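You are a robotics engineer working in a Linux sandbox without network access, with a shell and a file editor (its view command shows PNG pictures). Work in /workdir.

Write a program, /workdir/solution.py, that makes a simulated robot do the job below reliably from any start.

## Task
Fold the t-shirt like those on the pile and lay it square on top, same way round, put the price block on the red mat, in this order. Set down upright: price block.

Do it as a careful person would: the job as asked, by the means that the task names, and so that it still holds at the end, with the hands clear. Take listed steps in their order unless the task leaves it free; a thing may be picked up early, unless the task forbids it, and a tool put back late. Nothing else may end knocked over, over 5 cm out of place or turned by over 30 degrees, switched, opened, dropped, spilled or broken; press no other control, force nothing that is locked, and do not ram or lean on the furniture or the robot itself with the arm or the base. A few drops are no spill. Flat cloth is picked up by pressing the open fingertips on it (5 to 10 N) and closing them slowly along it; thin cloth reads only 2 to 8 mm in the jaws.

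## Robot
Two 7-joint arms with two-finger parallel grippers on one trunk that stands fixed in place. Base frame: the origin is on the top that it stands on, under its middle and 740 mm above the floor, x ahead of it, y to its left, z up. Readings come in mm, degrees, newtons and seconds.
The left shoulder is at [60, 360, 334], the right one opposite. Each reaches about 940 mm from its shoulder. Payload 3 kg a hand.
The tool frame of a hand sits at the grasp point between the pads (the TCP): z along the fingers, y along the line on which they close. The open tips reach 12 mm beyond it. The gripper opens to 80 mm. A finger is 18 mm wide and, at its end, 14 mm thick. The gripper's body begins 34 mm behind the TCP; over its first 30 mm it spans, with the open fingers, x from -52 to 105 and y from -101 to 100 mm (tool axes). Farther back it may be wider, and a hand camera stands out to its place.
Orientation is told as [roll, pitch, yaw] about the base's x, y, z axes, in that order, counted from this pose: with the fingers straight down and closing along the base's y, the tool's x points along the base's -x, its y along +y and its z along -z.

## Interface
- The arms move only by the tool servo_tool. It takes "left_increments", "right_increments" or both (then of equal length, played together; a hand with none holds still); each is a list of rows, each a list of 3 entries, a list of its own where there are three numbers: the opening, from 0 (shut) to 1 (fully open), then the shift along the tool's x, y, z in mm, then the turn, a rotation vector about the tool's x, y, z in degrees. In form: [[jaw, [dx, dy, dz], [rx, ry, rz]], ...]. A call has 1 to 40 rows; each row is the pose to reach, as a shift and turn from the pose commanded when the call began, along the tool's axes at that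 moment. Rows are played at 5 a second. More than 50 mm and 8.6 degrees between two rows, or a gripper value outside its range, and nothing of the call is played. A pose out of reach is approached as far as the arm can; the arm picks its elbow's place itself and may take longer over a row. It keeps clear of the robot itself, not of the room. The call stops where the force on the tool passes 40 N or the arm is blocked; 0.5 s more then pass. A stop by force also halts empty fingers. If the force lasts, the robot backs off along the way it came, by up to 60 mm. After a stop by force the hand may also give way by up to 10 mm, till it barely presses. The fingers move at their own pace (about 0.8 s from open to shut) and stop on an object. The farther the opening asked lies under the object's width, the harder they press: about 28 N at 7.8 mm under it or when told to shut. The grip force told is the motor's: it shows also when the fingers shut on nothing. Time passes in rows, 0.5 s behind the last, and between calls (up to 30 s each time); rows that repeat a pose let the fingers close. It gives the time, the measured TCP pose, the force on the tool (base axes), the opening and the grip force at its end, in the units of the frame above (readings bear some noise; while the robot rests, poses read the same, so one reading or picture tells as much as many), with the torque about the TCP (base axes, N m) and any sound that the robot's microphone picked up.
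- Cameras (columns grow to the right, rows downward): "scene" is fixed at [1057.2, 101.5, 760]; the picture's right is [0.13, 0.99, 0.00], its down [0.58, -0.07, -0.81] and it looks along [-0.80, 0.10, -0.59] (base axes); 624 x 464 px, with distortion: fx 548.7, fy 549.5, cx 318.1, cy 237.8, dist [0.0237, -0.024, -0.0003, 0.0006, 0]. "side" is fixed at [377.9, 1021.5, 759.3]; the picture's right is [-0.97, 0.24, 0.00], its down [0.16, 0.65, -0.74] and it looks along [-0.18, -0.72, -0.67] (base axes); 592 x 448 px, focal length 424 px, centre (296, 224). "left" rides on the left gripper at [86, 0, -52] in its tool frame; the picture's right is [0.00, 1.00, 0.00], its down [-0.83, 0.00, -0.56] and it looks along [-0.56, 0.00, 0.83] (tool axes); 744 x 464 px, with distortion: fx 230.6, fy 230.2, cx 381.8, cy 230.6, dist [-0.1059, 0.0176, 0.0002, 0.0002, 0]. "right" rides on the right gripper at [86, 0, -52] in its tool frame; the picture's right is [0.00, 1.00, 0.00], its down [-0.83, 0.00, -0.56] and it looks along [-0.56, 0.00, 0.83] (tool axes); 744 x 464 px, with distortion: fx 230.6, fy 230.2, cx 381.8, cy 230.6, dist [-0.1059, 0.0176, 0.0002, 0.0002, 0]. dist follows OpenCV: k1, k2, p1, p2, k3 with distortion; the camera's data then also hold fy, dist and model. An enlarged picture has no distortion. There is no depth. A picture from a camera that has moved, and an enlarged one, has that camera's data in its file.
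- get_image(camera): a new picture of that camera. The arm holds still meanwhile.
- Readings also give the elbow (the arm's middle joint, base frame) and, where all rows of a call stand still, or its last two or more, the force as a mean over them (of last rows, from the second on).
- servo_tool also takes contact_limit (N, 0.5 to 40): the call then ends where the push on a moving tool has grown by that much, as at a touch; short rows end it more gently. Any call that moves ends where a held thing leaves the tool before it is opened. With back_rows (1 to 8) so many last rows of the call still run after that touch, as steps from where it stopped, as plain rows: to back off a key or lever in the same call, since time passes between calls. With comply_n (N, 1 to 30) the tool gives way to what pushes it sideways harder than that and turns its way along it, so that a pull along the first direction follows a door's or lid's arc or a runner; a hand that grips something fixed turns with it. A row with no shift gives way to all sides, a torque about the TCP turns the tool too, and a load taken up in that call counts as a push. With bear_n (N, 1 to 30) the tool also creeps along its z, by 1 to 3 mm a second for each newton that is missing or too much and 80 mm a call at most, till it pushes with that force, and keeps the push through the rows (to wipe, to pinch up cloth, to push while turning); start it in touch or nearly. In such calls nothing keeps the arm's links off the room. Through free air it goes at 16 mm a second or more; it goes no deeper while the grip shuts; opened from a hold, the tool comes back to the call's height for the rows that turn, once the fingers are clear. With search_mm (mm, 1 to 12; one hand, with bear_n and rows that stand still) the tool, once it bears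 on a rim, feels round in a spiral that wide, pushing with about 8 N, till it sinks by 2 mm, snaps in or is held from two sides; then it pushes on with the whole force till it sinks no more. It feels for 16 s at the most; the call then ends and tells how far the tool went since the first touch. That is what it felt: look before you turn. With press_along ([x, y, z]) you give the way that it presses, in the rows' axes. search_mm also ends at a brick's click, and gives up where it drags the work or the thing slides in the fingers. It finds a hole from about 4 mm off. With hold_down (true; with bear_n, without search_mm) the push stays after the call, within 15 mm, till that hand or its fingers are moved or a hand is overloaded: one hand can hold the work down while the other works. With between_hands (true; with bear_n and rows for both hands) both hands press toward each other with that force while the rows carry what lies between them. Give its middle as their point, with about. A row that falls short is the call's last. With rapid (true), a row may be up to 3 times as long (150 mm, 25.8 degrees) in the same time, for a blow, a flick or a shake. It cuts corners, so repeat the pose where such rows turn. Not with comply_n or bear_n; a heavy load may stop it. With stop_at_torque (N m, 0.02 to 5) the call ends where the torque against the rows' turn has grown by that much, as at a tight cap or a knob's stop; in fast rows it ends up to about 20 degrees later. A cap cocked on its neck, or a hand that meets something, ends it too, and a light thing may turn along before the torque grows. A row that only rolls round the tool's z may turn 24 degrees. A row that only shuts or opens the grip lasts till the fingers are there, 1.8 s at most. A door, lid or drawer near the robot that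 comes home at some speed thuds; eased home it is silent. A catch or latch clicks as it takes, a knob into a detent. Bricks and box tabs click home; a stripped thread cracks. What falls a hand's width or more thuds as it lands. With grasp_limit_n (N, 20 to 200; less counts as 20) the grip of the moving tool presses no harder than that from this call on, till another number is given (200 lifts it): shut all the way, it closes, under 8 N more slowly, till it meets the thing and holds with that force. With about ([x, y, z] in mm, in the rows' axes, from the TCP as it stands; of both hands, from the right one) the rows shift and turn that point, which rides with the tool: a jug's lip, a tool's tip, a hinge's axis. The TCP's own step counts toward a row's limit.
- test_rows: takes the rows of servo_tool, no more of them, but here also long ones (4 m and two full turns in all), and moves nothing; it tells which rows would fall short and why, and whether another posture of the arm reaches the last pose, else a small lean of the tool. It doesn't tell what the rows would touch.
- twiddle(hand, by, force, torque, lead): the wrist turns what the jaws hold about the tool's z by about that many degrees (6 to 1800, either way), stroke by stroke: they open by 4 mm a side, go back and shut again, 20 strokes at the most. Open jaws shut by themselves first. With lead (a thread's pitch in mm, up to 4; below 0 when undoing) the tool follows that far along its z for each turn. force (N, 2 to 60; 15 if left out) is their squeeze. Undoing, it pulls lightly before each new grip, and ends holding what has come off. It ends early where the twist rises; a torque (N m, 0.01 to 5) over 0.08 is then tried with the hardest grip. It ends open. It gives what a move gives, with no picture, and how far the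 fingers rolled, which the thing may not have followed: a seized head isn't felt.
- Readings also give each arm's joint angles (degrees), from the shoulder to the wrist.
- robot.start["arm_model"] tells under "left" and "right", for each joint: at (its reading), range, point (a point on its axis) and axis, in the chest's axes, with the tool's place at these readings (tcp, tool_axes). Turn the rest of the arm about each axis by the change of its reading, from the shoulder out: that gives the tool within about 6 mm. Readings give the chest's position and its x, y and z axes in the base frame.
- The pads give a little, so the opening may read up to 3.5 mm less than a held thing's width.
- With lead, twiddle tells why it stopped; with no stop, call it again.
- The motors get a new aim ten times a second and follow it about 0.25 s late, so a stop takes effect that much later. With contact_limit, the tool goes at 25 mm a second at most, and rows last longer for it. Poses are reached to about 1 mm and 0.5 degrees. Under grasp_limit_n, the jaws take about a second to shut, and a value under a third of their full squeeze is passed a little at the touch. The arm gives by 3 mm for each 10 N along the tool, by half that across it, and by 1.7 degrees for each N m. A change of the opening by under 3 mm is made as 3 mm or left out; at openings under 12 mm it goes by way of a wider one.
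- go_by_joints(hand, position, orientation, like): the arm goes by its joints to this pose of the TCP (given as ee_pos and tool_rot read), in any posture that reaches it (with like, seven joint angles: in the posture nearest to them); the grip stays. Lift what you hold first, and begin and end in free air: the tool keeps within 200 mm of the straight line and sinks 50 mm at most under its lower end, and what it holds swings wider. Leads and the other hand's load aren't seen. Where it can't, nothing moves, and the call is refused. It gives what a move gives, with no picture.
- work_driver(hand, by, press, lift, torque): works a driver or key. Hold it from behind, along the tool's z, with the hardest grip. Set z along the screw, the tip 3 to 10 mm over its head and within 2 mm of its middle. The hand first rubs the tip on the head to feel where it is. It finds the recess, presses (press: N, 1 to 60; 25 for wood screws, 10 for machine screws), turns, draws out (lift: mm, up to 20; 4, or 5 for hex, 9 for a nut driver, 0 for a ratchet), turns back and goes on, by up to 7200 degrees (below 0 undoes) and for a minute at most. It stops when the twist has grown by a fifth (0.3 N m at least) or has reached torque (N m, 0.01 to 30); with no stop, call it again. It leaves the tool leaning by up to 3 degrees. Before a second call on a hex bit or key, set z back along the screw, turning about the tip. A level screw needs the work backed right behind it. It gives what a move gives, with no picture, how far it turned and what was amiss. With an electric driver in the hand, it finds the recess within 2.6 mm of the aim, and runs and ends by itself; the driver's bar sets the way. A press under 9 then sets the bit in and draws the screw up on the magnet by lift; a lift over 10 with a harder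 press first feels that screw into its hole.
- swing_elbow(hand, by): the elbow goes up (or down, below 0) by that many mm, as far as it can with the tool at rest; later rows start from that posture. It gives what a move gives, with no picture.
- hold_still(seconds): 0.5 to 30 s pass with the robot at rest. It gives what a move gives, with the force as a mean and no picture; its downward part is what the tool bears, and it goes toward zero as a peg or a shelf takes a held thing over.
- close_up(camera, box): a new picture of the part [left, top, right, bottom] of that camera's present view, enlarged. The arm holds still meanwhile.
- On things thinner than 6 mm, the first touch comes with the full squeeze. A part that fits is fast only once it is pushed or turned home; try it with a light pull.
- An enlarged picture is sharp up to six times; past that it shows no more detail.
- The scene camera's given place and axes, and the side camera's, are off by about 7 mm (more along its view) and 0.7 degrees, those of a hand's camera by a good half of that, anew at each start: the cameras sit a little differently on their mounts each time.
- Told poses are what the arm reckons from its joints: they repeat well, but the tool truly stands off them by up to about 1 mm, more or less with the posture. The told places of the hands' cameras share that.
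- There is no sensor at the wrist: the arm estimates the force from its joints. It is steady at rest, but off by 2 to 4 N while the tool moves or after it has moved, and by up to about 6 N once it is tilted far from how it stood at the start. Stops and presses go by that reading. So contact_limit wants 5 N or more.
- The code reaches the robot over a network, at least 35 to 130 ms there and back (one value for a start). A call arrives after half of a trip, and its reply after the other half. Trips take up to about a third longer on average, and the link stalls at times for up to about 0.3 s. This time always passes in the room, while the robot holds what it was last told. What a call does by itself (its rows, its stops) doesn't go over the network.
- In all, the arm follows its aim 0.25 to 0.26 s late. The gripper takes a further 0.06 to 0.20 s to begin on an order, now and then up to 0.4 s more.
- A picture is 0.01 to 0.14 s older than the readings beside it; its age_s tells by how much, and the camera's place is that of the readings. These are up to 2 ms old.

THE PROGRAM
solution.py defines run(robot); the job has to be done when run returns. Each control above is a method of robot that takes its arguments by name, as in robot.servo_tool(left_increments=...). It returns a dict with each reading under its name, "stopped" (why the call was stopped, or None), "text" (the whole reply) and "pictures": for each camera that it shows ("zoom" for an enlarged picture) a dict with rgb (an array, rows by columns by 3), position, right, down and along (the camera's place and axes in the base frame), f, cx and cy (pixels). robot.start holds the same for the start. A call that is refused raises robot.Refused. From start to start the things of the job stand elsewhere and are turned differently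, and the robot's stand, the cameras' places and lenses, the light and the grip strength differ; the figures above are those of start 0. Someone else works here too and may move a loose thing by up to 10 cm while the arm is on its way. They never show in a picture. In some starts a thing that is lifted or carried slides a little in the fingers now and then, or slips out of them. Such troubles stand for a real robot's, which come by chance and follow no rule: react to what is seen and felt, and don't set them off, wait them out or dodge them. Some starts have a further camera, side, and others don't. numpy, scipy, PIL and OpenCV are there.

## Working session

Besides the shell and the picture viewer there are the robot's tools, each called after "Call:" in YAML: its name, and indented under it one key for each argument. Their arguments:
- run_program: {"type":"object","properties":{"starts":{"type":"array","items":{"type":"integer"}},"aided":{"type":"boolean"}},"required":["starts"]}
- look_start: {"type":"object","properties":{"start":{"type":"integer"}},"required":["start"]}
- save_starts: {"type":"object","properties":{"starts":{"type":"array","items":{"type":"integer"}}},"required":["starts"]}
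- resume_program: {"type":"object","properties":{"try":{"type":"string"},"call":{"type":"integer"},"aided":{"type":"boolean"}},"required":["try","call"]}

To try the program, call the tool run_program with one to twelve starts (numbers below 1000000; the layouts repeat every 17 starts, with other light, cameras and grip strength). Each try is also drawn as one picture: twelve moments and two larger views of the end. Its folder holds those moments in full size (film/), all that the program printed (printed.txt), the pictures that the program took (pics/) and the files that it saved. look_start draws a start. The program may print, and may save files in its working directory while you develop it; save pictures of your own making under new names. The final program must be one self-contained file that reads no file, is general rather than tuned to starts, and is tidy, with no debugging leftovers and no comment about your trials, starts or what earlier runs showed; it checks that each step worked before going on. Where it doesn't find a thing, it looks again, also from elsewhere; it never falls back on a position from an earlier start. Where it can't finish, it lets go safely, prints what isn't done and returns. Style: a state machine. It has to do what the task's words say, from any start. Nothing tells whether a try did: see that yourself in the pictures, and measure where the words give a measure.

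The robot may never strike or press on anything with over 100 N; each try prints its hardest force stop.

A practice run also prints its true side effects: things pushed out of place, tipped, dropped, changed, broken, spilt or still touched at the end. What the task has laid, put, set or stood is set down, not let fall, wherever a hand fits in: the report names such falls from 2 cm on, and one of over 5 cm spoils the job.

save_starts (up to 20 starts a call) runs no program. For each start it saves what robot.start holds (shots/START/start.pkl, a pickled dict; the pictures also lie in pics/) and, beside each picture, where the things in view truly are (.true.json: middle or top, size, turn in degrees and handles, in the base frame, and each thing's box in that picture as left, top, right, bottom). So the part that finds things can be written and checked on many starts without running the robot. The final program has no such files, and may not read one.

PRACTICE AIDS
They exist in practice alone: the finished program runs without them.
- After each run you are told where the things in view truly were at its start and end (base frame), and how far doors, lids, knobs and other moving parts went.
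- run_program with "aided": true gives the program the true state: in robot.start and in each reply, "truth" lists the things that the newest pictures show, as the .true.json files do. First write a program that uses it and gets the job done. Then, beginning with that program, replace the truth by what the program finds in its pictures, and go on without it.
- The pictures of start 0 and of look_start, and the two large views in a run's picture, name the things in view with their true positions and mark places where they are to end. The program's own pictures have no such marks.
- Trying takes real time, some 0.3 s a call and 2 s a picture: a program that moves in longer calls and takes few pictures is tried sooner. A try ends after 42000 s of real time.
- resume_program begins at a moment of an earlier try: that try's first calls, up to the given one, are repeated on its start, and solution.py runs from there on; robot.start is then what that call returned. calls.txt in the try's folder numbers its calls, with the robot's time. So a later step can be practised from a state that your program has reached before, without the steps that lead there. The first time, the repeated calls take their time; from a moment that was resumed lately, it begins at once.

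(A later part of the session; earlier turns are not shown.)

```bash
cd /workdir && ls src dev && wc -l src/*.py dev/devtools.py dev/e13.py && cat dev/e13.py && cat mk.sh
```

```text
dev:
base.py
blockfit.py
c1.py
c2.py
c3.py
c4.py
crop.py
devtools.py
e1.py
e10.py
e11.py
e12.py
e13.py
e14.py
e15.py
e16.py
e17.py
e18.py
e19.py
e2.py
e3.py
e4.py
e5.py
e6.py
e7.py
e8.py
e9.py
fake.py
fake9.py
fakeA.py
fakeB.py
geo.py
k1.py
k2.py
kin0.py
lib.py
old_50_job.py
piles.py
sheet.py
sunfit.py
t1.py
tops.py
view.py
x.py
y.py

src:
00_head.py
10_arm.py
20_body.py
30_picture.py
40_find.py
45_slab.py
50_job.py
60_pile.py
   80 src/00_head.py
  151 src/10_arm.py
  271 src/20_body.py
  109 src/30_picture.py
  247 src/40_find.py
   42 src/45_slab.py
  424 src/50_job.py
  243 src/60_pile.py
   68 dev/devtools.py
    6 dev/e13.py
 1641 total
def run(robot):
    job=Dev(Logged(robot)); job.MOST_RESTARTS=1; job.MOST_TRIES=5
    try: job.run()
    except Exception:
        import traceback; print(traceback.format_exc())
    print("END"); job.watch()
#!/bin/sh
# usage: mk.sh dev/file.py  -> builds solution.py from the library and an experiment
cd /workdir; cat src/[0-8]*.py dev/devtools.py "$@" > solution.py; python3 -m py_compile solution.py; rm -rf __pycache__
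```

```bash
cd /workdir && cat src/50_job.py
```

```text
# ---------------------------------------------------------------------------- the job

class Job:
    """The state machine. Each state is a method that does one step, checks it and names the next state."""

    PINCH_FORCE = 7.0
    CREASE = 85.0

    def __init__(self, robot):
        self.body = Body(robot)
        self.grey, self.misalignment = {}, {}
        self.edge = self.pile = self.mat = self.tray = None
        self.shirt_place, self.block_place = np.array([280.0, 0.0]), None
        self.holder, self.swaps, self.misses, self.hanging = None, 0, 0, 0.0
        self.layout = self.packet = None
        self.tries = collections.Counter()

    # ------------------------------------------------------------------------ looking

    def picture(self, camera):
        picture = Picture(self.body.call("get_image", camera=camera)["pictures"][camera], self.grey.get(camera))
        picture.position -= self.misalignment.get(camera, np.zeros(2)) @ picture.frame[:2]
        self.grey[camera] = picture.grey
        return picture

    def look_down(self, xy, height=490.0, yaws=(0, 45, -45, 90, -90)):
        """A picture from a hand's camera that looks straight down on a place."""
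        hand = "left" if xy[1] > -230 else "right"
        options = [[Way(at(xy + 42 * direction(yaw), height - 91), tool(yaw, 34))] for yaw in yaws]
        self.body.begin(self.body.plan({hand: options}, {hand: [0.4 * abs(yaw) for yaw in yaws]}))
        if self.body.jaw[hand] < 1:
            self.body.move({hand: [Way(jaw=1.0, rows=2)]})
        return self.picture(hand)

    def search(self, name, finder, near=None, height=490.0):
        """Looks for a thing where it was last seen, then all along the table."""
        places = [np.array([300.0, y]) for y in (620, 0, -400, 330)]
        for place in ([] if near is None else [near]) + places:
            found = finder(self.look_down(place, height if place is near else 490.0))
            if found is not None and np.linalg.norm(self.within_view(found.centre) - place) > 0.3 * height:
                found = finder(self.look_down(self.within_view(found.centre), height))
            if found is not None:
                return found
        raise Setback("the %s was not found" % name)

    @staticmethod
    def within_view(xy):
        return np.array([max(xy[0], 170.0), xy[1]])

    def see_shirt(self, z=4.0, on_tray=False):
        slabs = [self.pile] + ([] if on_tray or self.tray is None else [self.tray])
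        shirt = self.search("shirt", lambda picture: find_shirt(picture, self.edge, slabs, z), self.shirt_place)
        self.shirt_place = np.array([np.clip(shirt.centre[0], 260, 400), shirt.centre[1]])
        return shirt

    def see_slab(self, near, base):
        return self.search("pile's top shirt", lambda picture: find_slab(picture, self.edge, base, near),
                           self.within_view(near + [50, 0]))

    # ------------------------------------------------------------------------ gripping

    def shut(self, hands, slowly=False, **options):
        """Shuts the grippers and checks that each has something in it."""
        for _ in range(4):
            ways = {hand: [Way(jaw=self.body.jaw[hand] / 2 * slowly), Way(jaw=0, rows=1 if slowly else 2)] for hand in hands}
            if self.body.move(ways, may_stop=True, **options) and min(map(self.body.grip, hands)) > 2.5:
                break
        if not all(map(self.body.holds, hands)):
            raise Missed("the fingers shut on nothing")

    def pinch(self, plan, opening=0.4, lift=14):
        """Begins a plan whose second waypoint lies just above flat cloth, and pinches the cloth up there."""
        self.body.begin(plan)
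        self.body.move({hand: [Way(ways[1].position + 20 * UP, jaw=opening), Way(ways[1].position, step=20)]
                        for hand, ways in plan.ways.items()})
        self.body.move({hand: [Way(rows=5)] for hand in plan.ways}, bear_n=self.PINCH_FORCE)
        self.shut(list(plan.ways), slowly=True, bear_n=self.PINCH_FORCE)
        self.carry({hand: [Way(self.body.position(hand) + lift * UP, step=14)] for hand in plan.ways}, Missed)

    def carry(self, ways, failure=Setback):
        """Moves hands that hold something, and checks that those that stay shut still hold it."""
        self.body.move(ways)
        if any(self.body.jaw[hand] == 0 and not self.body.holds(hand) for hand in ways):
            raise failure("it slipped out of the fingers")

    def let_go(self):
        """Lowers what the hands hold, opens them and draws them back."""
        body = self.body
        lowered = {hand: [Way([np.clip(body.position(hand)[0], 290, self.edge - 70), body.position(hand)[1], 70], step=30)]
                   for hand in HANDS if body.holds(hand) and body.position(hand)[2] > 130}
        if lowered:
            body.move(lowered, may_stop=True)
        busy = [hand for hand in HANDS if body.jaw[hand] == 0 or body.position(hand)[2] < 130]
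        if busy:
            body.move({hand: [Way(jaw=max(body.jaw[hand], body.gap(hand) / 80 + 0.3) if body.gap(hand) < 56 else 1.0, rows=3)]
                       for hand in busy}, may_stop=True)
            back = {hand: body.position(hand) - 50 * body.axes(hand)[:, 2] for hand in busy}
            body.move({hand: [Way(p, step=20), Way(at(p, max(p[2], 150)))] for hand, p in back.items()}, may_stop=True)
        self.holder = None

    # ------------------------------------------------------------------------ states: getting to know the table

    def survey(self):
        self.look_down(np.array([300.0, -400.0]))
        self.look_down(np.array([300.0, 330.0]))
        self.edge = self.body.room.front_edge = self.measure_front_edge()
        self.align_camera()
        self.pile = self.search("pile", lambda picture: find_slab(picture, self.edge, 2 * Slab.THICKNESS))
        return self.lift_sleeve

    def measure_front_edge(self):
        for y in (0.0, 300.0, -200.0):
            seen = find_front_edge(self.look_down(np.array([610.0, y]), 260))
            if seen is not None:
                return self.feel_front_edge(seen, 250.0)
        raise Setback("the table's front edge was not found")

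    def feel_front_edge(self, seen, y):
        """Touches the table's rim with the side of the shut fingers."""
        start = np.array([seen + 9 + 16, y, FINGERTIP - 14])
        self.body.room.front_edge = seen
        self.body.begin(self.body.plan({"left": [[Way(start + [10, 0, 90], tool(0))]]}))
        self.body.move({"left": [Way(jaw=0), Way(start, step=25), Way(rows=2)]})
        touched = not self.body.move({"left": [Way(start - [30, 0, 0], step=1.6)]}, may_stop=True, contact_limit=7)
        felt = self.body.position("left")[0] - 9
        print("edge seen", seen, "felt", felt, touched)
        self.body.move({"left": [Way(start), Way(start + [0, 0, 90], jaw=1.0)]})
        return felt if touched and abs(felt - seen) < 13 else seen

    def align_camera(self):
        """Finds the mat, and from two views of it half a turn apart, how the left camera sits on its mount."""
        def finder(picture):
            return find_mat(picture, self.edge)

        self.mat = self.search("red mat", finder)
        pictures = [self.look_down(self.mat.centre, yaws=[yaw]) for yaw in (90, -90)]
        first, second = map(finder, pictures)
        if first and second:
            turned = pictures[0].frame[:2, :2] - pictures[1].frame[:2, :2]
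            self.misalignment["left"] = np.linalg.solve(turned.T, first.centre - second.centre)
            self.mat.centre = (first.centre + second.centre) / 2

    # ------------------------------------------------------------------------ states: from the heap to a flat shirt

    @staticmethod
    def hanging_place(hand):
        return np.array([350.0, 140.0 * SIDE[hand], 690.0])

    def lift(self, hand, tip, outward, swaps):
        """Takes the shirt just inside a point of its outline and lets it hang from there."""
        spot, goal, options, costs = tip - 24 * outward, self.hanging_place(hand), [], []
        for yaw, pitch in itertools.product((0, 180, 25, -25, 155, -155, 45, -45, 135, -135), (0, 15, -15, 28, -28)):
            axes = tool(heading(outward) + yaw, pitch)
            touch = at(spot, 2.5 + 0.15 * abs(pitch)) - FINGERTIP * axes[:, 2]
            options.append([Way(touch + 85 * UP, axes), Way(touch + 16 * UP, jaw=0.5), Way(touch, step=8),
                            Way(at(spot + 0.3 * (goal[:2] - spot), 200)), Way(goal, tool(heading(outward) + yaw))])
            costs.append(0.4 * abs(wrap(yaw, 180)) + 0.5 * abs(pitch))
        plan = self.body.plan({hand: options}, {hand: costs})
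        self.body.begin(plan)
        self.body.move(plan.part(1, 3))
        self.shut([hand])
        self.holder, self.swaps, self.misses = hand, swaps, 0
        self.carry(plan.part(3))
        return self.take_tip

    def lift_sleeve(self):
        """Takes the end that sticks out of the heap by itself, which is likeliest to be a sleeve."""
        return self.lift("right", *find_lobes(self.see_shirt(10.0))[0], 0)

    def start_over(self):
        """Takes a shirt that lies wrong by a corner, from which changing hands leads to a sleeve."""
        shirt = self.see_shirt(8.0)
        folded = shirt.sun is not None and shirt.area < 52000
        side = 1 if shirt.sun is None else -1
        outward = direction(180 - 35 * side)
        tip = shirt.outline[np.argmax(shirt.outline @ outward)]
        return self.lift("right" if folded else "left", tip, outward, 2 if folded else 1)

    def see_tips(self, hand, backward=False):
        """Looks at the hanging shirt from three places with the free hand's camera."""
        side, holder = SIDE[hand], self.body.position(self.holder)
        places = [(215, 140, 35), (120, 215, 18), (0, 240, 0)][::-1 if backward else 1]
        ways = [Way(at(holder[:2] + [x, side * y], holder[2] - 420), tool(-side * (90 + a), -75), 1.0)
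                for x, y, a in places]
        placed = [hand] if backward else []
        plan = self.body.plan({hand: [ways]}, placed=placed)
        if not placed:
            self.body.begin(plan)
        pictures = []
        for way in ways:
            if np.linalg.norm(way.position - self.body.position(hand)) > 10 or self.body.jaw[hand] < 1:
                self.body.move({hand: [way]})
            pictures.append(self.picture(hand))
        tips = find_hanging_tips(pictures, holder)
        if not tips:
            raise Setback("the hanging shirt was not seen")
        return tips

    def spin(self, hand, angle):
        """Turns a hanging shirt about the vertical, whichever way round the wrist allows."""
        axes, angles = self.body.here(hand).axes, (angle, angle - 360 * np.sign(angle))
        options = [[Way(axes=turn(UP, a * k / 8) @ axes) for k in range(1, 9)] for a in angles]
        plan = self.body.plan({hand: options}, {hand: [0.05 * abs(a) for a in angles]}, placed=[hand])
        steps = int(abs(angles[plan.option[hand]]) / 20) + 1
        self.body.spin_by(hand, angles[plan.option[hand]], steps)

    def choose_tip(self, tips, axis):
        """To change hands, the lowest tip; else the other sleeve, which hangs nearer the middle than the hem does."""
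        if self.swaps:
            return tips[0]
        ranked = sorted(tips, key=lambda tip: tip[2] + np.linalg.norm(tip[:2] - axis))
        return ranked[min(self.misses // 2, len(ranked) - 1)]

    def match_tip(self, tips, expected):
        return min(tips, key=lambda tip: np.linalg.norm(tip - expected))

    @staticmethod
    def free_side(tip, tips, axis):
        """The heading from which a tip can be reached past the others."""
        away = sum((unit((tip - other)[:2]) for other in tips if other is not tip), np.zeros(2))
        return heading(unit(away) + unit(tip[:2] - axis))

    def take_tip(self):
        """The free hand takes one of the hanging shirt's low tips."""
        hand = OTHER[self.holder]
        side, axis = SIDE[hand], self.body.position(self.holder)[:2]
        tips = self.see_tips(hand)
        tip = self.choose_tip(tips, axis)
        free_side = self.free_side(tip, tips, axis)
        if abs(wrap(free_side - 75 * side)) > 30 and np.linalg.norm(tip[:2] - axis) + 40 * len(tips) > 80:
            angle = wrap(75 * side - free_side)
            self.spin(self.holder, angle)
            expected = at(axis, 0) + turn(UP, angle) @ (tip - at(axis, 0))
            tips = self.see_tips(hand, backward=True)
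            tip = self.match_tip(tips, expected)
            free_side = self.free_side(tip, tips, axis)
        self.hanging = self.body.position(self.holder)[2] - tip[2]
        goal, options = tip + 14 * UP, []
        bearings = side * np.array([45, 60, 75, 90, 105])
        for bearing in bearings:
            axes = tool(bearing + 180, -80)
            options.append([Way(goal - 110 * axes[:, 2], axes, 0.8), Way(goal, step=25)])
        plan = self.body.plan({hand: options}, {hand: 0.4 * np.abs(wrap(bearings - free_side))}, placed=[hand])
        self.body.move(plan.ways)
        try:
            self.shut([hand])
        except Missed:
            self.body.move({hand: [Way(jaw=0.8, rows=2), plan.ways[hand][0]]})
            return self.take_tip
        return self.spread_hem

    def hang_from(self, hand):
        """The other hand lets go, and this one lifts the shirt to where it hangs free."""
        free, axes = OTHER[hand], self.body.here(hand).axes
        self.body.move({free: [Way(jaw=1.0, rows=3), Way(self.body.position(free) + [0, 70 * SIDE[free], 40])]})
        twists = (0, 40, -40, 80, -80)
        options = [[Way(self.hanging_place(hand), tool(heading(axes[:, 1]) - 90 + twist))] for twist in twists]
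        self.holder = hand
        self.carry(self.body.plan({hand: options}, {hand: 0.1 * np.abs(twists)}, placed=[hand]).ways)
        return self.take_tip

    def spread_hem(self):
        """Holds the shirt out and, if it hangs from both sleeves, drags it down so that the hem lies free."""
        near, far, half = 172.0, min(self.edge - 55, 410), min(180.0, self.hanging / 2 - 22)
        shift, options, costs = 20 * SIDE[OTHER[self.holder]], {}, {}
        for hand, side in SIDE.items():
            upright = tool(heading(self.body.here(hand).axes[:, 1]) - 90)
            options[hand], costs[hand] = [], []
            for twist, tilt in itertools.product((0, -40, 40, -80, 80), (30, 45, 60)):
                def axes(share):
                    return turn([0, 1, 0], share * tilt) @ turn(UP, twist) @ upright
                y, lift = half * side + shift, 0 if hand == self.holder else 24
                options[hand].append([
                    Way([340, y, 440 + lift], axes(0.4)), Way([near, y, 385 + lift], axes(1), step=35),
                    Way([near, y, 330 + lift], step=25), Way([near + 85, y, 250 + lift], step=25),
                    Way([near + 175, y, 168 + lift], axes(0.5), step=25), Way([far, y, 115], axes(0.3), step=25),
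                    Way([far - 8, 0.92 * y, 55], axes(0.2), step=25), Way(jaw=0.6, rows=2), Way([far + 12, 0.92 * y, 170])])
                costs[hand].append(0.15 * abs(twist) + 0.1 * tilt)
        plan = self.body.plan(options, costs, placed=HANDS)
        self.body.move(plan.part(0, 1))
        holding = [hand for hand in HANDS if self.body.holds(hand)]
        if len(holding) < 2:
            if not holding:
                raise Setback("the shirt slipped out of the fingers")
            return self.hang_from(holding[0])
        if self.swaps or self.misses > 2:
            self.swaps, self.misses = max(self.swaps - 1, 0), 0
            return self.hang_from(OTHER[self.holder])
        self.watch()
        if not hangs_open(self.picture("scene"), np.array([340, shift, 440])):
            self.misses += 1
            return self.hang_from(self.holder)
        self.carry(plan.part(1))
        self.holder, self.shirt_place = None, np.array([300.0, 0.0])
        return self.lay_flat

    def lay_flat(self):
        """Lifts the shirt by its hem corners and draws it over the front edge, toward the robot."""
        shirt = self.see_shirt()
        corners, straight = find_hem(shirt)
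        print("hem", corners, straight, np.linalg.norm(corners[0] - corners[1]), shirt.area, shirt.sun and shirt.sun.area)
        if straight < 190 or not 235 < np.linalg.norm(corners[0] - corners[1]) < 345:
            raise Setback("the hem does not lie free")
        across = unit(corners[0] - corners[1])
        inward, yaw = -leftward(across), heading(across) - 90
        edge, options, costs = self.edge, {}, {}
        for (hand, side), corner in zip(SIDE.items(), corners):
            spot, y, end = corner - 22 * side * across + 22 * inward, 134 * side, edge - 338
            options[hand], costs[hand] = [], []
            for first, last in itertools.product((0, 8, 15), (15, 25, 35)):
                options[hand].append([
                    Way(at(spot, 65), jaws_along_x(side, first, yaw=yaw)), Way(at(spot, 22 + 0.35 * first)),
                    Way([max(spot[0] + 60, edge - 140), (y + spot[1]) / 2, 170]),
                    Way([edge - 80, y, 330], jaws_along_x(side)), Way([edge - 30, y, 470]), Way([edge + 60, y, 450]),
                    Way([edge + 60, y, 250]), Way([edge + 10, y, 80]),
                    Way([edge - 100, y, 45], jaws_along_x(side, last), step=35), Way([end, y, 22 + 0.4 * last], step=30),
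                    Way(jaw=0.4, rows=3), Way([end + 10, y, 62], jaws_along_x(side, 40)), Way([end + 140, y, 130])])
                costs[hand].append(first + 0.2 * last)
        plan = self.body.plan(options, costs)
        self.pinch(plan)
        self.carry(plan.part(2, 6))
        self.carry(plan.part(6))
        self.shirt_place = np.array([edge - 130, 0.0])
        return self.measure_shirt

    # ------------------------------------------------------------------------ states: folding

    def measure_shirt(self):
        shirt = self.see_shirt()
        layout = self.layout = Layout(shirt)
        print("flat", layout.hem, heading(layout.along), layout.widths.min(), layout.widths.max(), layout.length)
        if shirt.sun is not None:
            raise Setback("the shirt lies with its print up")
        if layout.widths.min() < SHIRT_WIDTH - 40 or layout.length < SHIRT_LENGTH - 45:
            return self.lay_flat
        return self.fold_left_side

    def fold_left_side(self):
        self.fold_side("left", self.tries[self.fold_left_side])
        return self.fold_right_side

    def fold_right_side(self):
        self.fold_side("right", self.tries[self.fold_right_side])
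        return self.fold_in_half

    def sleeve_spot(self, side):
        layout = self.layout
        stations = np.arange(280.0, min(335.0, self.edge - 40 - layout.hem[0]), 4.0)
        reach = ndimage.minimum_filter1d([layout.reach(side, along) for along in stations], 5)
        best = np.argmax(reach - 0.15 * np.abs(stations - 315))
        return stations[best], reach[best] - 16

    def fold_side(self, own, attempt):
        """Two hands, one at the hem and one at the sleeve, turn a side over toward the middle."""
        layout, side = self.layout, SIDE[own]
        near = max(22.0, 105 - layout.hem[0]) + 10 * ((attempt - 1) % 3)
        spots = {OTHER[own]: (near, layout.reach(side, near) - 14 - 3 * ((attempt - 1) % 3)), own: self.sleeve_spot(side)}
        options, costs = {}, {}
        for hand, (along, out) in spots.items():
            radius, options[hand], costs[hand] = out - self.CREASE, [], []
            for yaw, pitch, lean in itertools.product((0, 180), (0, -12, 12, -22, 22), (20, 0)):
                axes, spot = tool(heading(layout.along) + yaw, pitch), layout.point(along, side * out)
                ways = [Way(at(spot, 70), axes), Way(at(spot, 22))]
                for angle in range(30, 181, 30):
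                    x, z = direction(angle)
                    leaning = turn(at(layout.along, 0), side * lean * max(-x, 0)) @ axes
                    tip = at(layout.point(along, side * (self.CREASE + radius * x)), 6 + 0.85 * radius * z + (8 + lean / 3) * (angle > 140))
                    ways.append(Way(tip - FINGERTIP * leaning[:, 2], leaning, step=20))
                end = ways[-1].position - at(15 * side * layout.across, 0)
                ways += [Way(jaw=0.4, rows=3), Way(end + 10 * UP, step=12), Way(end + at(10 * layout.along, 50), axes),
                         Way(end + at(90 * layout.along, 90))]
                options[hand].append(ways)
                costs[hand].append(0.3 * abs(pitch) - 0.5 * lean)
        plan = self.body.plan(options, costs)
        self.pinch(plan)
        self.carry(plan.part(2))

    def fold_in_half(self):
        """Takes the shoulders where they overhang the front edge and folds them back onto the hem."""
        strip = Layout(self.see_shirt(8.0))
        print("strip", strip.hem, heading(strip.along), strip.length, *[np.array([strip.reach(s, a) for a in range(10, 400, 35)]) for s in (1, -1)])
        edge, yaw = self.edge, heading(strip.along)
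        crease, options, costs = edge + 12, {}, {}
        for hand, side in SIDE.items():
            gripped = (edge - strip.point(0, 68 * side)[0]) / strip.along[0]
            radius, end = gripped - 184, crease - (214 - (SHIRT_LENGTH + 5 - gripped))
            start = strip.point(gripped, 68 * side)
            shift = 68 * side * strip.across[0]
            options[hand], costs[hand] = [], []
            for last, swing in itertools.product((-25, -12, 0, 12), (0, 8, 16)):
                def way(x, z, tilt, **more):
                    axes = jaws_along_x(side, tilt, -side * swing, yaw)
                    return Way(at(start + (x - edge) * strip.along, z) - FINGERTIP * axes[:, 2], axes, **more)
                ways = [way(edge + 45, 30, 62, jaw=1.0), way(edge + 2, 4, 62, step=15), way(edge + 40, 32, 50, step=20)]
                for angle, tilt, share in ((28, 35, 1.0), (55, 30, 0.96), (80, 25, 0.92), (105, 15, 0.88), (130, 10, 0.86)):
                    x, z = share * radius * direction(angle)
                    ways.append(way(crease + shift + x, 10 + z, min(tilt, last + 25) if angle > 100 else tilt, step=30))
                end_x = end + shift
                ways += [way(end_x + 18, 75, last, step=25), way(end_x, 32, last, step=15), Way(jaw=0.5, rows=3),
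                         way(end_x - 22, 42, last, step=10), way(end_x - 22, 100, last), way(end_x + 50, 160, last)]
                options[hand].append(ways)
                costs[hand].append(0.3 * (last + 25) + 0.6 * swing)
        plan = self.body.plan(options, costs)
        self.body.begin(plan)
        self.body.move(plan.part(0, 2))
        self.shut(HANDS)
        self.carry(plan.part(2, 6))
        self.watch()
        self.carry(plan.part(6, 10))
        self.carry(plan.part(10))
        self.shirt_place = np.array([edge - 80, strip.point(400)[1]])
        return self.check_packet

    def see_packet(self, z=12.0, on_tray=False):
        packet = Packet(self.see_shirt(z, on_tray))
        print("packet", packet.centre, packet.angle, packet.length, packet.width, packet.sides, "full", 100 * packet.fullness, "sun", packet.sun, packet.sun_area, "creased", 100 * packet.creased)
        return packet

    def check_packet(self):
        packet = self.packet = self.see_packet()
        if packet.sun is None or packet.width > 235 or not 170 < packet.length < 250:
            raise Setback("the shirt is not folded neatly")
        return self.clear_front
```

```bash
cd /workdir && cat src/60_pile.py src/45_slab.py dev/devtools.py
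```

```text
    # ------------------------------------------------------------------------ states: onto the pile

    SLID_OUT, OVERHANG, BARE = 42.0, 44.0, 36.0

    def see_sun(self, place, z):
        suns = Overhead(self.look_down(self.within_view(place)), z, self.edge).red_patches()[0]
        sun = min(suns, key=lambda sun: np.linalg.norm(sun.centre - place), default=None)
        if sun is None or np.linalg.norm(sun.centre - place) > 80:
            raise Setback("the print does not show where it should")
        return sun.centre

    def clear_front(self):
        """Sets the price block aside if it stands where the hand has to reach under the pile's top shirt."""
        self.pile = self.see_slab(self.pile.centre, self.pile.base)
        block = self.see_block()

        def in_the_way(xy, margin):
            along, across = self.pile.local(xy)
            return along < 390 and abs(across) < 80 + margin

        if not in_the_way(block.centre, 0):
            return self.slide_tray_out
        spots = [np.array([self.edge - 50, y]) for y in block.centre[1] + np.arange(-300, 301, 10) if y < TABLE_SIDES[1] - 90]
        spots = [spot for spot in spots if not in_the_way(spot, 20) and np.linalg.norm(spot - self.mat.centre) > 100]
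        self.move_block(block, min(spots, key=lambda spot: np.linalg.norm(spot - block.centre)), 0.0)
        return self.clear_front

    def slide_tray_out(self):
        """Pushes the pile's top shirt forward from behind, so that a finger can get under its fold."""
        pile = self.pile
        tray = self.tray = self.see_slab(pile.centre, pile.base)
        short = self.SLID_OUT - pile.local(tray.centre)[0]
        if short < 8:
            return self.fetch_tray
        options, costs = [], []
        for offset, swing, tilt, side in itertools.product((0, 25, 50, 70), (0, 12, 24), (0, -10, 10), (-1, 1)):
            axes = jaws_along_x(side, tilt, -swing, tray.angle)
            contact = tray.point(-Slab.LENGTH / 2 - 4, offset)
            push = (tray.centre - contact) / (Slab.LENGTH / 2 + 4)

            def way(forward, z, **more):
                return Way(at(contact - 14 * tray.along + forward * push, tray.base + z) - FINGERTIP * axes[:, 2], axes, **more)
            options.append([way(-16, 68), way(-16, 9, step=20), way(short, 9, step=8), way(short - 8, 9), way(short - 8, 78)])
            costs.append(0.2 * (offset + swing + abs(tilt)))
        plan = self.body.plan({"left": options}, {"left": costs})
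        self.body.begin(plan)
        self.body.move({"left": [Way(jaw=0, rows=3)]})
        self.body.move(plan.ways)
        return self.slide_tray_out

    def ferry(self, source, target, thickness, depth, height):
        """Carries the tray, held by its fold, between the pile and the table's front edge."""
        on_pile = source.base > 0
        options = []
        for side in (1, -1):
            ways = source.hook(side, 45 if on_pile else 15, depth, thickness, 15 if on_pile else 12)
            for slab, out, step in ((source, False, 12), (source, True, 22), (target, True, 22), (target, False, 22)):
                over = Slab([max(slab.centre[0], 295), slab.centre[1]], slab.angle / 2, 0) if out else slab
                ways.append(over.way(side, 0, 4, thickness, depth, 0, height - over.base, step=step))
            options.append(ways + target.release(side, 25 if on_pile else 40, depth, thickness, 10 if on_pile else 16))
        plan = self.body.plan({"left": options})
        self.body.begin(plan)
        self.body.move(plan.part(0, 5))
        self.shut(["left"])
        if self.body.gap("left") > Slab.THICKNESS - 4:
            raise Setback("the fingers do not hold the tray alone")
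        self.carry(plan.part(5, 6))
        self.watch()
        self.carry(plan.part(6, 9))
        self.watch()
        self.carry(plan.part(9, 11))
        self.watch()
        self.body.move(plan.part(11))

    def fetch_tray(self):
        """Lays the pile's top shirt beside the folded one, where both hands reach it."""
        desk = Slab([self.edge + self.OVERHANG - Slab.LENGTH / 2, self.packet.centre[1] + 235], 0, 0)
        self.ferry(self.tray, desk, Slab.THICKNESS, 28, 150)
        self.tray = self.see_slab(desk.centre, 0)
        return self.load_tray

    def load_tray(self):
        """Lifts the folded shirt by both ends of its fold and lays it on the tray, collar first."""
        packet, tray = self.packet, self.tray
        options, costs = {}, {}
        for hand, side in SIDE.items():
            across = packet.sides.mean() + 70 * side
            end = (self.edge + 2 - packet.point(0, across)[0]) / packet.along[0]
            hanging, gripped = packet.length / 2 + end, packet.length / 2 - end
            if gripped < 8:
                raise Setback("the fold does not overhang the front edge")
            grip, goal = packet.point(end, across), tray.point(Slab.LENGTH / 2 - self.BARE - gripped, 70 * side)
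            options[hand], costs[hand] = [], []
            for first, tilt, second, last in itertools.product((0, 12), (15, 30, 45), (0, 15, 30), (35, 45)):
                def way(xy, z, tilt, yaw, swing, **more):
                    axes = jaws_along_x(side, tilt, -side * swing, yaw)
                    return Way(at(xy, z) - FINGERTIP * axes[:, 2], axes, **more)

                def taking(forward, z, tilt, **more):
                    return way(grip + forward * packet.along, z, tilt, packet.angle, first, **more)

                def laying(forward, z, tilt, **more):
                    return way(goal + forward * tray.along, Slab.THICKNESS + z, tilt, tray.angle, second, **more)
                options[hand].append([
                    taking(43, 34, 62, jaw=1.0), taking(0, 8, 62, step=15), taking(-5, 50, 45, step=20),
                    taking(-50, 150, 20, step=25), taking(-110, hanging + 70, 5, step=25),
                    laying(-hanging - 25, hanging + 48, tilt, step=30), laying(-hanging - 19, hanging + 14, tilt, step=15),
                    laying(21 - hanging, hanging - 18, max(tilt, 20), step=15),
                    laying(-0.53 * hanging, 0.63 * hanging, max(tilt, 30), step=20), laying(-40, 60, last, step=20),
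                    laying(0, 19, last, step=15), laying(0, 28, last, jaw=0.35, rows=3), laying(gripped + 22, 28, last, step=12),
                    laying(gripped + 30, 130, 30)])
                costs[hand].append(0.5 * first + 0.3 * (tilt + second + 45 - last))
        plan = self.body.plan(options, costs)
        self.body.begin(plan)
        self.body.move(plan.part(0, 2))
        self.shut(HANDS)
        self.carry(plan.part(2, 6))
        self.watch()
        self.carry(plan.part(6, 11))
        self.watch()
        self.carry(plan.part(11))
        self.shirt_place = tray.centre
        self.see_packet(Slab.THICKNESS + 10, True)
        self.watch()
        return self.return_tray

    def return_tray(self):
        """Takes the tray back to the pile, with the folded shirt on it."""
        target = Slab(self.pile.point(self.SLID_OUT - 10), self.pile.angle, self.pile.base)
        self.ferry(self.tray, target, Slab.THICKNESS, 28, 160)
        return self.push_tray_home

    def push_tray_home(self):
        """Pushes the tray back till it is flush with the shirts under it."""
        pile, options, costs = self.pile, [], []
        for yaw, lean in itertools.product((0, 180), (30, 40, 20)):
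            axes = tool(pile.angle + yaw, lean * np.cos(np.radians(yaw)))

            def way(forward, z, **more):
                return Way(at(pile.point(Slab.LENGTH / 2 + forward), pile.base + z) - FINGERTIP * axes[:, 2], axes, **more)
            options.append([way(90, 80, jaw=1.0), way(90, 11), way(4, 11, step=8), way(35, 13), way(50, 100)])
            costs.append(0.4 * abs(lean - 30))
        plan = self.body.plan({"left": options}, {"left": costs})
        self.body.begin(plan)
        self.body.move(plan.ways)
        self.watch()
        return self.square_shirt

    def square_shirt(self):
        """Draws the folded shirt by the middle of its fold till its edges lie over those of the pile."""
        pile, packet, top = self.pile, self.packet, 3 * Slab.THICKNESS
        offset = pile.local(self.see_sun(pile.centre, top + 14)) - packet.sun + [0, packet.sides.mean()]
        print("offset", offset)
        self.watch()
        if np.abs(offset).max() < 7:
            return self.put_block
        fold, goal = pile.point(offset[0] + packet.length / 2 - 8, offset[1]), pile.point(packet.length / 2 - 8)
        options = []
        for side, tilt in itertools.product((1, -1), (0, 6)):
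            options.append([Way(at(fold, top + 80), jaws_along_x(side, tilt, yaw=pile.angle)), Way(at(fold, top + 28)),
                            Way(at(goal, top + 20), step=6), Way(jaw=0.3, rows=3), Way(at(goal, top + 90), step=20)])
        plan = self.body.plan({"left": options}, {"left": [0, 5, 0, 5]})
        self.pinch(plan, 0.33, 7)
        self.carry(plan.part(2))
        return self.square_shirt

    # ------------------------------------------------------------------------ states: the price block

    def see_block(self):
        def finder(picture):
            return find_block(picture, self.edge)
        near = np.array([self.edge - 110, self.pile.centre[1] + 80]) if self.block_place is None else self.block_place
        block = self.search("price block", finder, self.search("price block", finder, near).centre, 290.0)
        self.block_place = block.centre
        return block

    def move_block(self, block, goal, level):
        """Carries the price block low over the table and sets it down on a surface at height `level`."""
        grip, options, costs, widths = 20.0, [], [], []
        for offset, pitch, spin, bow in itertools.product((0, 90, 180, 270), (0, 20, -20), range(-90, 91, 30), (0, 50)):
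            width = BLOCK_SIZE[0] if offset % 180 else BLOCK_SIZE[1]
            yaw, middle = block.angle + offset, (block.centre + goal) / 2 + [bow, 0]
            options.append([Way(at(block.centre, 140), tool(yaw, pitch), min((width + 32) / 80, 1.0)), Way(at(block.centre, grip)),
                            Way(at(block.centre, grip + 14), step=10), Way(at(middle, grip + 14), tool(yaw + spin / 2, pitch), step=25),
                            Way(at(goal, grip + 14), tool(yaw + spin, pitch), step=25), Way(at(goal, grip + level - 3)),
                            Way(at(goal, 140))])
            costs.append(0.2 * (width + abs(pitch) + abs(wrap(block.angle + spin, 90))) + 0.05 * (abs(spin) + bow))
            widths.append(width)
        self.body.room.pile, self.body.room.pile_top = self.pile, 100.0 if self.tray else 3 * Slab.THICKNESS
        try:
            plan = self.body.plan({"left": options}, {"left": costs})
            self.body.begin(plan)
        finally:
            self.body.room.pile = None
        width = widths[plan.option["left"]]
        self.body.move(plan.part(0, 1))
        again = find_block(self.picture("left"), self.edge)
        print("block", block.centre, block.angle, block.length, block.width, "again", again and (again.centre, again.angle, again.length, again.width))
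        self.body.move({"left": [Way(at(block.centre, 62))]})
        self.body.move(plan.part(1, 2), contact_limit=9)
        self.shut(["left"])
        self.carry(plan.part(2, 5))
        self.body.move(plan.part(5, 6), may_stop=True, contact_limit=7)
        self.body.move({"left": [Way(jaw=min((width + 18) / 80, 1.0), rows=4), Way(at(goal, 140), step=25)]})
        self.block_place = goal

    def put_block(self):
        block = self.see_block()
        if np.abs(self.mat.local(block.centre)).max() < 12:
            return None
        self.move_block(block, self.mat.centre, MAT_SIZE[2])
        return self.put_block

    # ------------------------------------------------------------------------ the machine

    MOST_TRIES, MOST_RESTARTS = 14, 2

    def after(self, state, setback):
        """The state that follows a setback, once the hands are empty and clear."""
        print("SETBACK", state.__name__, setback)
        self.watch()
        self.let_go()
        cloth = (self.lift_sleeve, self.start_over, self.take_tip, self.spread_hem, self.lay_flat, self.measure_shirt,
                 self.fold_left_side, self.fold_right_side, self.fold_in_half, self.check_packet)
        if isinstance(setback, Missed):
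            return state
        if state in cloth and self.tries[self.start_over] < self.MOST_RESTARTS:
            return self.start_over
        return None

    def run(self):
        state = self.survey
        while state is not None and self.tries[state] < self.MOST_TRIES:
            print("STATE", state.__name__, "call", self.body.robot.n)
            self.tries[state] += 1
            try:
                state = state()
            except Setback as setback:
                state = self.after(state, setback)

    def watch(self):
        pass

# ---------------------------------------------------------------------------- carrying a pressed shirt

class Slab:
    """A pressed shirt of the pile that lies at height `base`, and the poses of a hand that holds it by its fold.

    `along` runs from the collar to the fold. The lower finger reaches `depth` under the fold and tips the
    shirt up about its collar end; `slope` is that of the fingers.
    """

    LENGTH, THICKNESS, SUN = 216.0, 21.0, 32.0

    def __init__(self, centre, angle, base):
        self.centre, self.angle, self.base = np.array(centre, float), wrap(angle), base
        self.along = direction(angle)
        self.across = leftward(self.along)

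    point, local = Box.point, Box.local

    def way(self, side, tipped, slope, opening, depth, forward=0.0, lift=0.0, **more):
        axes = jaws_along_x(side, 90 - slope, 0, self.angle)
        x, z = self.LENGTH * direction(tipped)
        fold = at(self.point(x - self.LENGTH / 2 + forward), self.base + z + lift)
        upward = axes[:, 1] * np.sign(axes[2, 1])
        return Way(fold + (depth - FINGERTIP) * axes[:, 2] + opening / 2 * upward, axes, **more)

    def hook(self, side, slope, depth, thickness, tipped):
        """Open fingers go under the fold and tip the shirt so far that shutting them does the rest."""
        first = min(depth, 44 - 0.45 * slope)
        return [self.way(side, 0, slope, 80, first, 68, 90, jaw=1.0), self.way(side, 0, slope, 80, first, 58, -6),
                self.way(side, 0, slope, 80, first, 0, -6, step=12),
                self.way(side, tipped / 4, (slope + tipped) / 2, 80, (first + depth) / 2, step=8),
                self.way(side, tipped, tipped, thickness, depth, step=8)]

    def release(self, side, slope, depth, thickness, tipped):
        """The collar end is set down, then the lower finger lets the fold down and comes away from under it."""
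        return [self.way(side, tipped, tipped, thickness, depth, 0, 25, step=12), self.way(side, tipped, tipped, thickness, depth, step=8),
                Way(jaw=0.6), Way(jaw=0.8), Way(jaw=1.0, rows=2),
                self.way(side, tipped / 4, (slope + tipped) / 2, 80, (depth + 18) / 2, step=6),
                self.way(side, 0, slope, 80, 18, 0, -5, step=5), self.way(side, 0, slope, 80, 18, 55, -5, step=12),
                self.way(side, 0, slope, 80, 18, 65, 110)]


import time, pickle, builtins, sys
def print(*a,**k):
    with open("dev.txt","a") as f, np.printoptions(precision=0,suppress=True): builtins.print(*[round(float(x),1) if isinstance(x,(float,np.floating)) else x for x in a],file=f)
class Logged:
    def __init__(self, robot):
        self._r = robot; self.start = robot.start; self.Refused = robot.Refused; self.n=0; self.t=robot.start["clock"]
    def __getattr__(self, name):
        def call(**kw):
            t=time.time()
            r = getattr(self._r, name)(**kw)
            self.n+=1
            with open("log.pkl", "ab") as f: pickle.dump((name, kw, {k: v for k, v in r.items() if k != "pictures"}), f)
            if "clock" in r and name not in ("get_image","close_up"):
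                hs=[h for h in HANDS if h+"_increments" in kw or kw.get("hand")==h]
                print("  #%d %s t=%.0f (+%.1f, real %.0f)"%(self.n,name[:5],r["clock"],r["clock"]-self.t,time.time()-t), *["%s %s %s F%s gap %s/%s"%(h[0].upper(),np.round(r[h+"_ee_pos"]).astype(int).tolist(),np.round(r[h+"_tool_rot"]).astype(int).tolist(),np.round(r[h+"_contact_force"]).astype(int).tolist(),r[h+"_finger_gap"],r[h+"_grip_force"]) for h in hs], "STOP "+r["stopped"][:110] if r["stopped"] else "")
            self.t=r.get("clock",self.t)
            return r
        return call
def tshirt(b):
    ts=[t for t in b.reading.get("truth",[]) if t["name"]=="yellow t-shirt"]
    if ts: b.known=ts[0]; print("  truth",*[np.array(ts[0][k]).astype(int).tolist() for k in ("own_corners","neck","top_z")],ts[0]["lies_open"])
    return getattr(b,"known",None)
def explain(b,name,p):
    room=b.room; out=[]; name=sys._getframe(2).f_code.co_name
    for hand,q in p.postures.items():
        arm=room.arms[hand]; centres,radii=arm.spheres(q),arm.radii
        moving,wrist,foot=arm.link>=2,arm.link>=5,arm.link<=1
        c,r=centres[:,moving],radii[moving]; fixed=room.TRUNK
        own=np.linalg.norm(centres[:,wrist,None]-centres[:,None,foot],axis=3)
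        d=dict(trunk=(np.linalg.norm(c[:,:,None]-fixed[:,:3],axis=3)-r[:,None]-fixed[:,3]),back=(c[:,:,0]-r)-room.back_wall,side=(c[:,:,1]-r)-room.side_walls[0],
          table=3*(np.hypot(np.maximum(c[:,:-1,0]-room.front_edge,0),np.maximum(c[:,:-1,2],0))-r[:-1]),joint=3*np.minimum(q-arm.low,arm.high-q),own=own-radii[wrist,None]-radii[foot],jerk=36-2*np.abs(np.diff(q,axis=0,prepend=q[:1]))+35)
        tcp=arm.pose(q)[0]
        for k,v in d.items():
            if v.min()<15:
                i=np.unravel_index(v.argmin(),v.shape); out.append("%s.%s%s=%d@%s"%(hand[0],k,i[1]+1 if k in("joint","jerk") else "",v.min(),tcp[i[0]].astype(int).tolist()))
    if len(p.postures)==2:
        v=room.between(p.postures)
        if v.min()<25: out.append("between=%d@%s"%(v.min(),room.arms["left"].pose(p.postures["left"])[0][v.argmin()].astype(int).tolist()))
    if name!="look_down" or p.clearance<15: print("PLAN",name,round(p.clearance),{h[0]:int(o) for h,o in p.option.items()},*out)
class Dev(Job):
    def watch(self):
        for c in ("scene","side"):
            try: self.body.call("get_image",camera=c)
            except self.body.robot.Refused: pass
        tshirt(self.body)
        if self.tray: self.slabs()
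    def slabs(self): print("  T",*["%s y%s t%s|"%(np.round(x["centre"]).astype(int).tolist(),x.get("yaw"),x.get("tilt")) for x in self.body.reading.get("truth",[]) if x["name"].startswith("folded")])
    def see_slab(self,*a):
        s=super().see_slab(*a); print("slab",s.centre,s.angle); self.slabs(); return s
    def named(self,p):
        t=tshirt(self.body)
        if not t: return ""
        d=np.linalg.norm(np.array(t["own_corners"])[:,:len(p)]-p,axis=1); return "%s(%d)"%(("hem0","hem1","sleeve2","sleeve3")[d.argmin()],d.min())
    def lift(self,hand,tip,*a): print("LIFT",hand,tip,self.named(tip),a[-1]); return super().lift(hand,tip,*a)
    def choose_tip(self,tips,axis):
        t=super().choose_tip(tips,axis); print("TIPS holder",self.named(self.body.position(self.holder)),[p.astype(int).tolist() for p in tips],"took",t,self.named(t)); return t
    def match_tip(self,tips,e):
        t=super().match_tip(tips,e); print("MATCH",e,[p.astype(int).tolist() for p in tips],"took",t,self.named(t)); return t
    def see_shirt(self,*a):
        s=super().see_shirt(*a); tshirt(self.body); return s
def drive(job,state,most=40):
    n=0
    try:
        while state and n<most:
            print("STATE",state.__name__,"call",job.body.robot.n); job.tries[state]+=1; state=state(); n+=1
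    except Setback as e: print("SETBACK",e); job.watch()
    except Exception:
        import traceback; print(traceback.format_exc())
```

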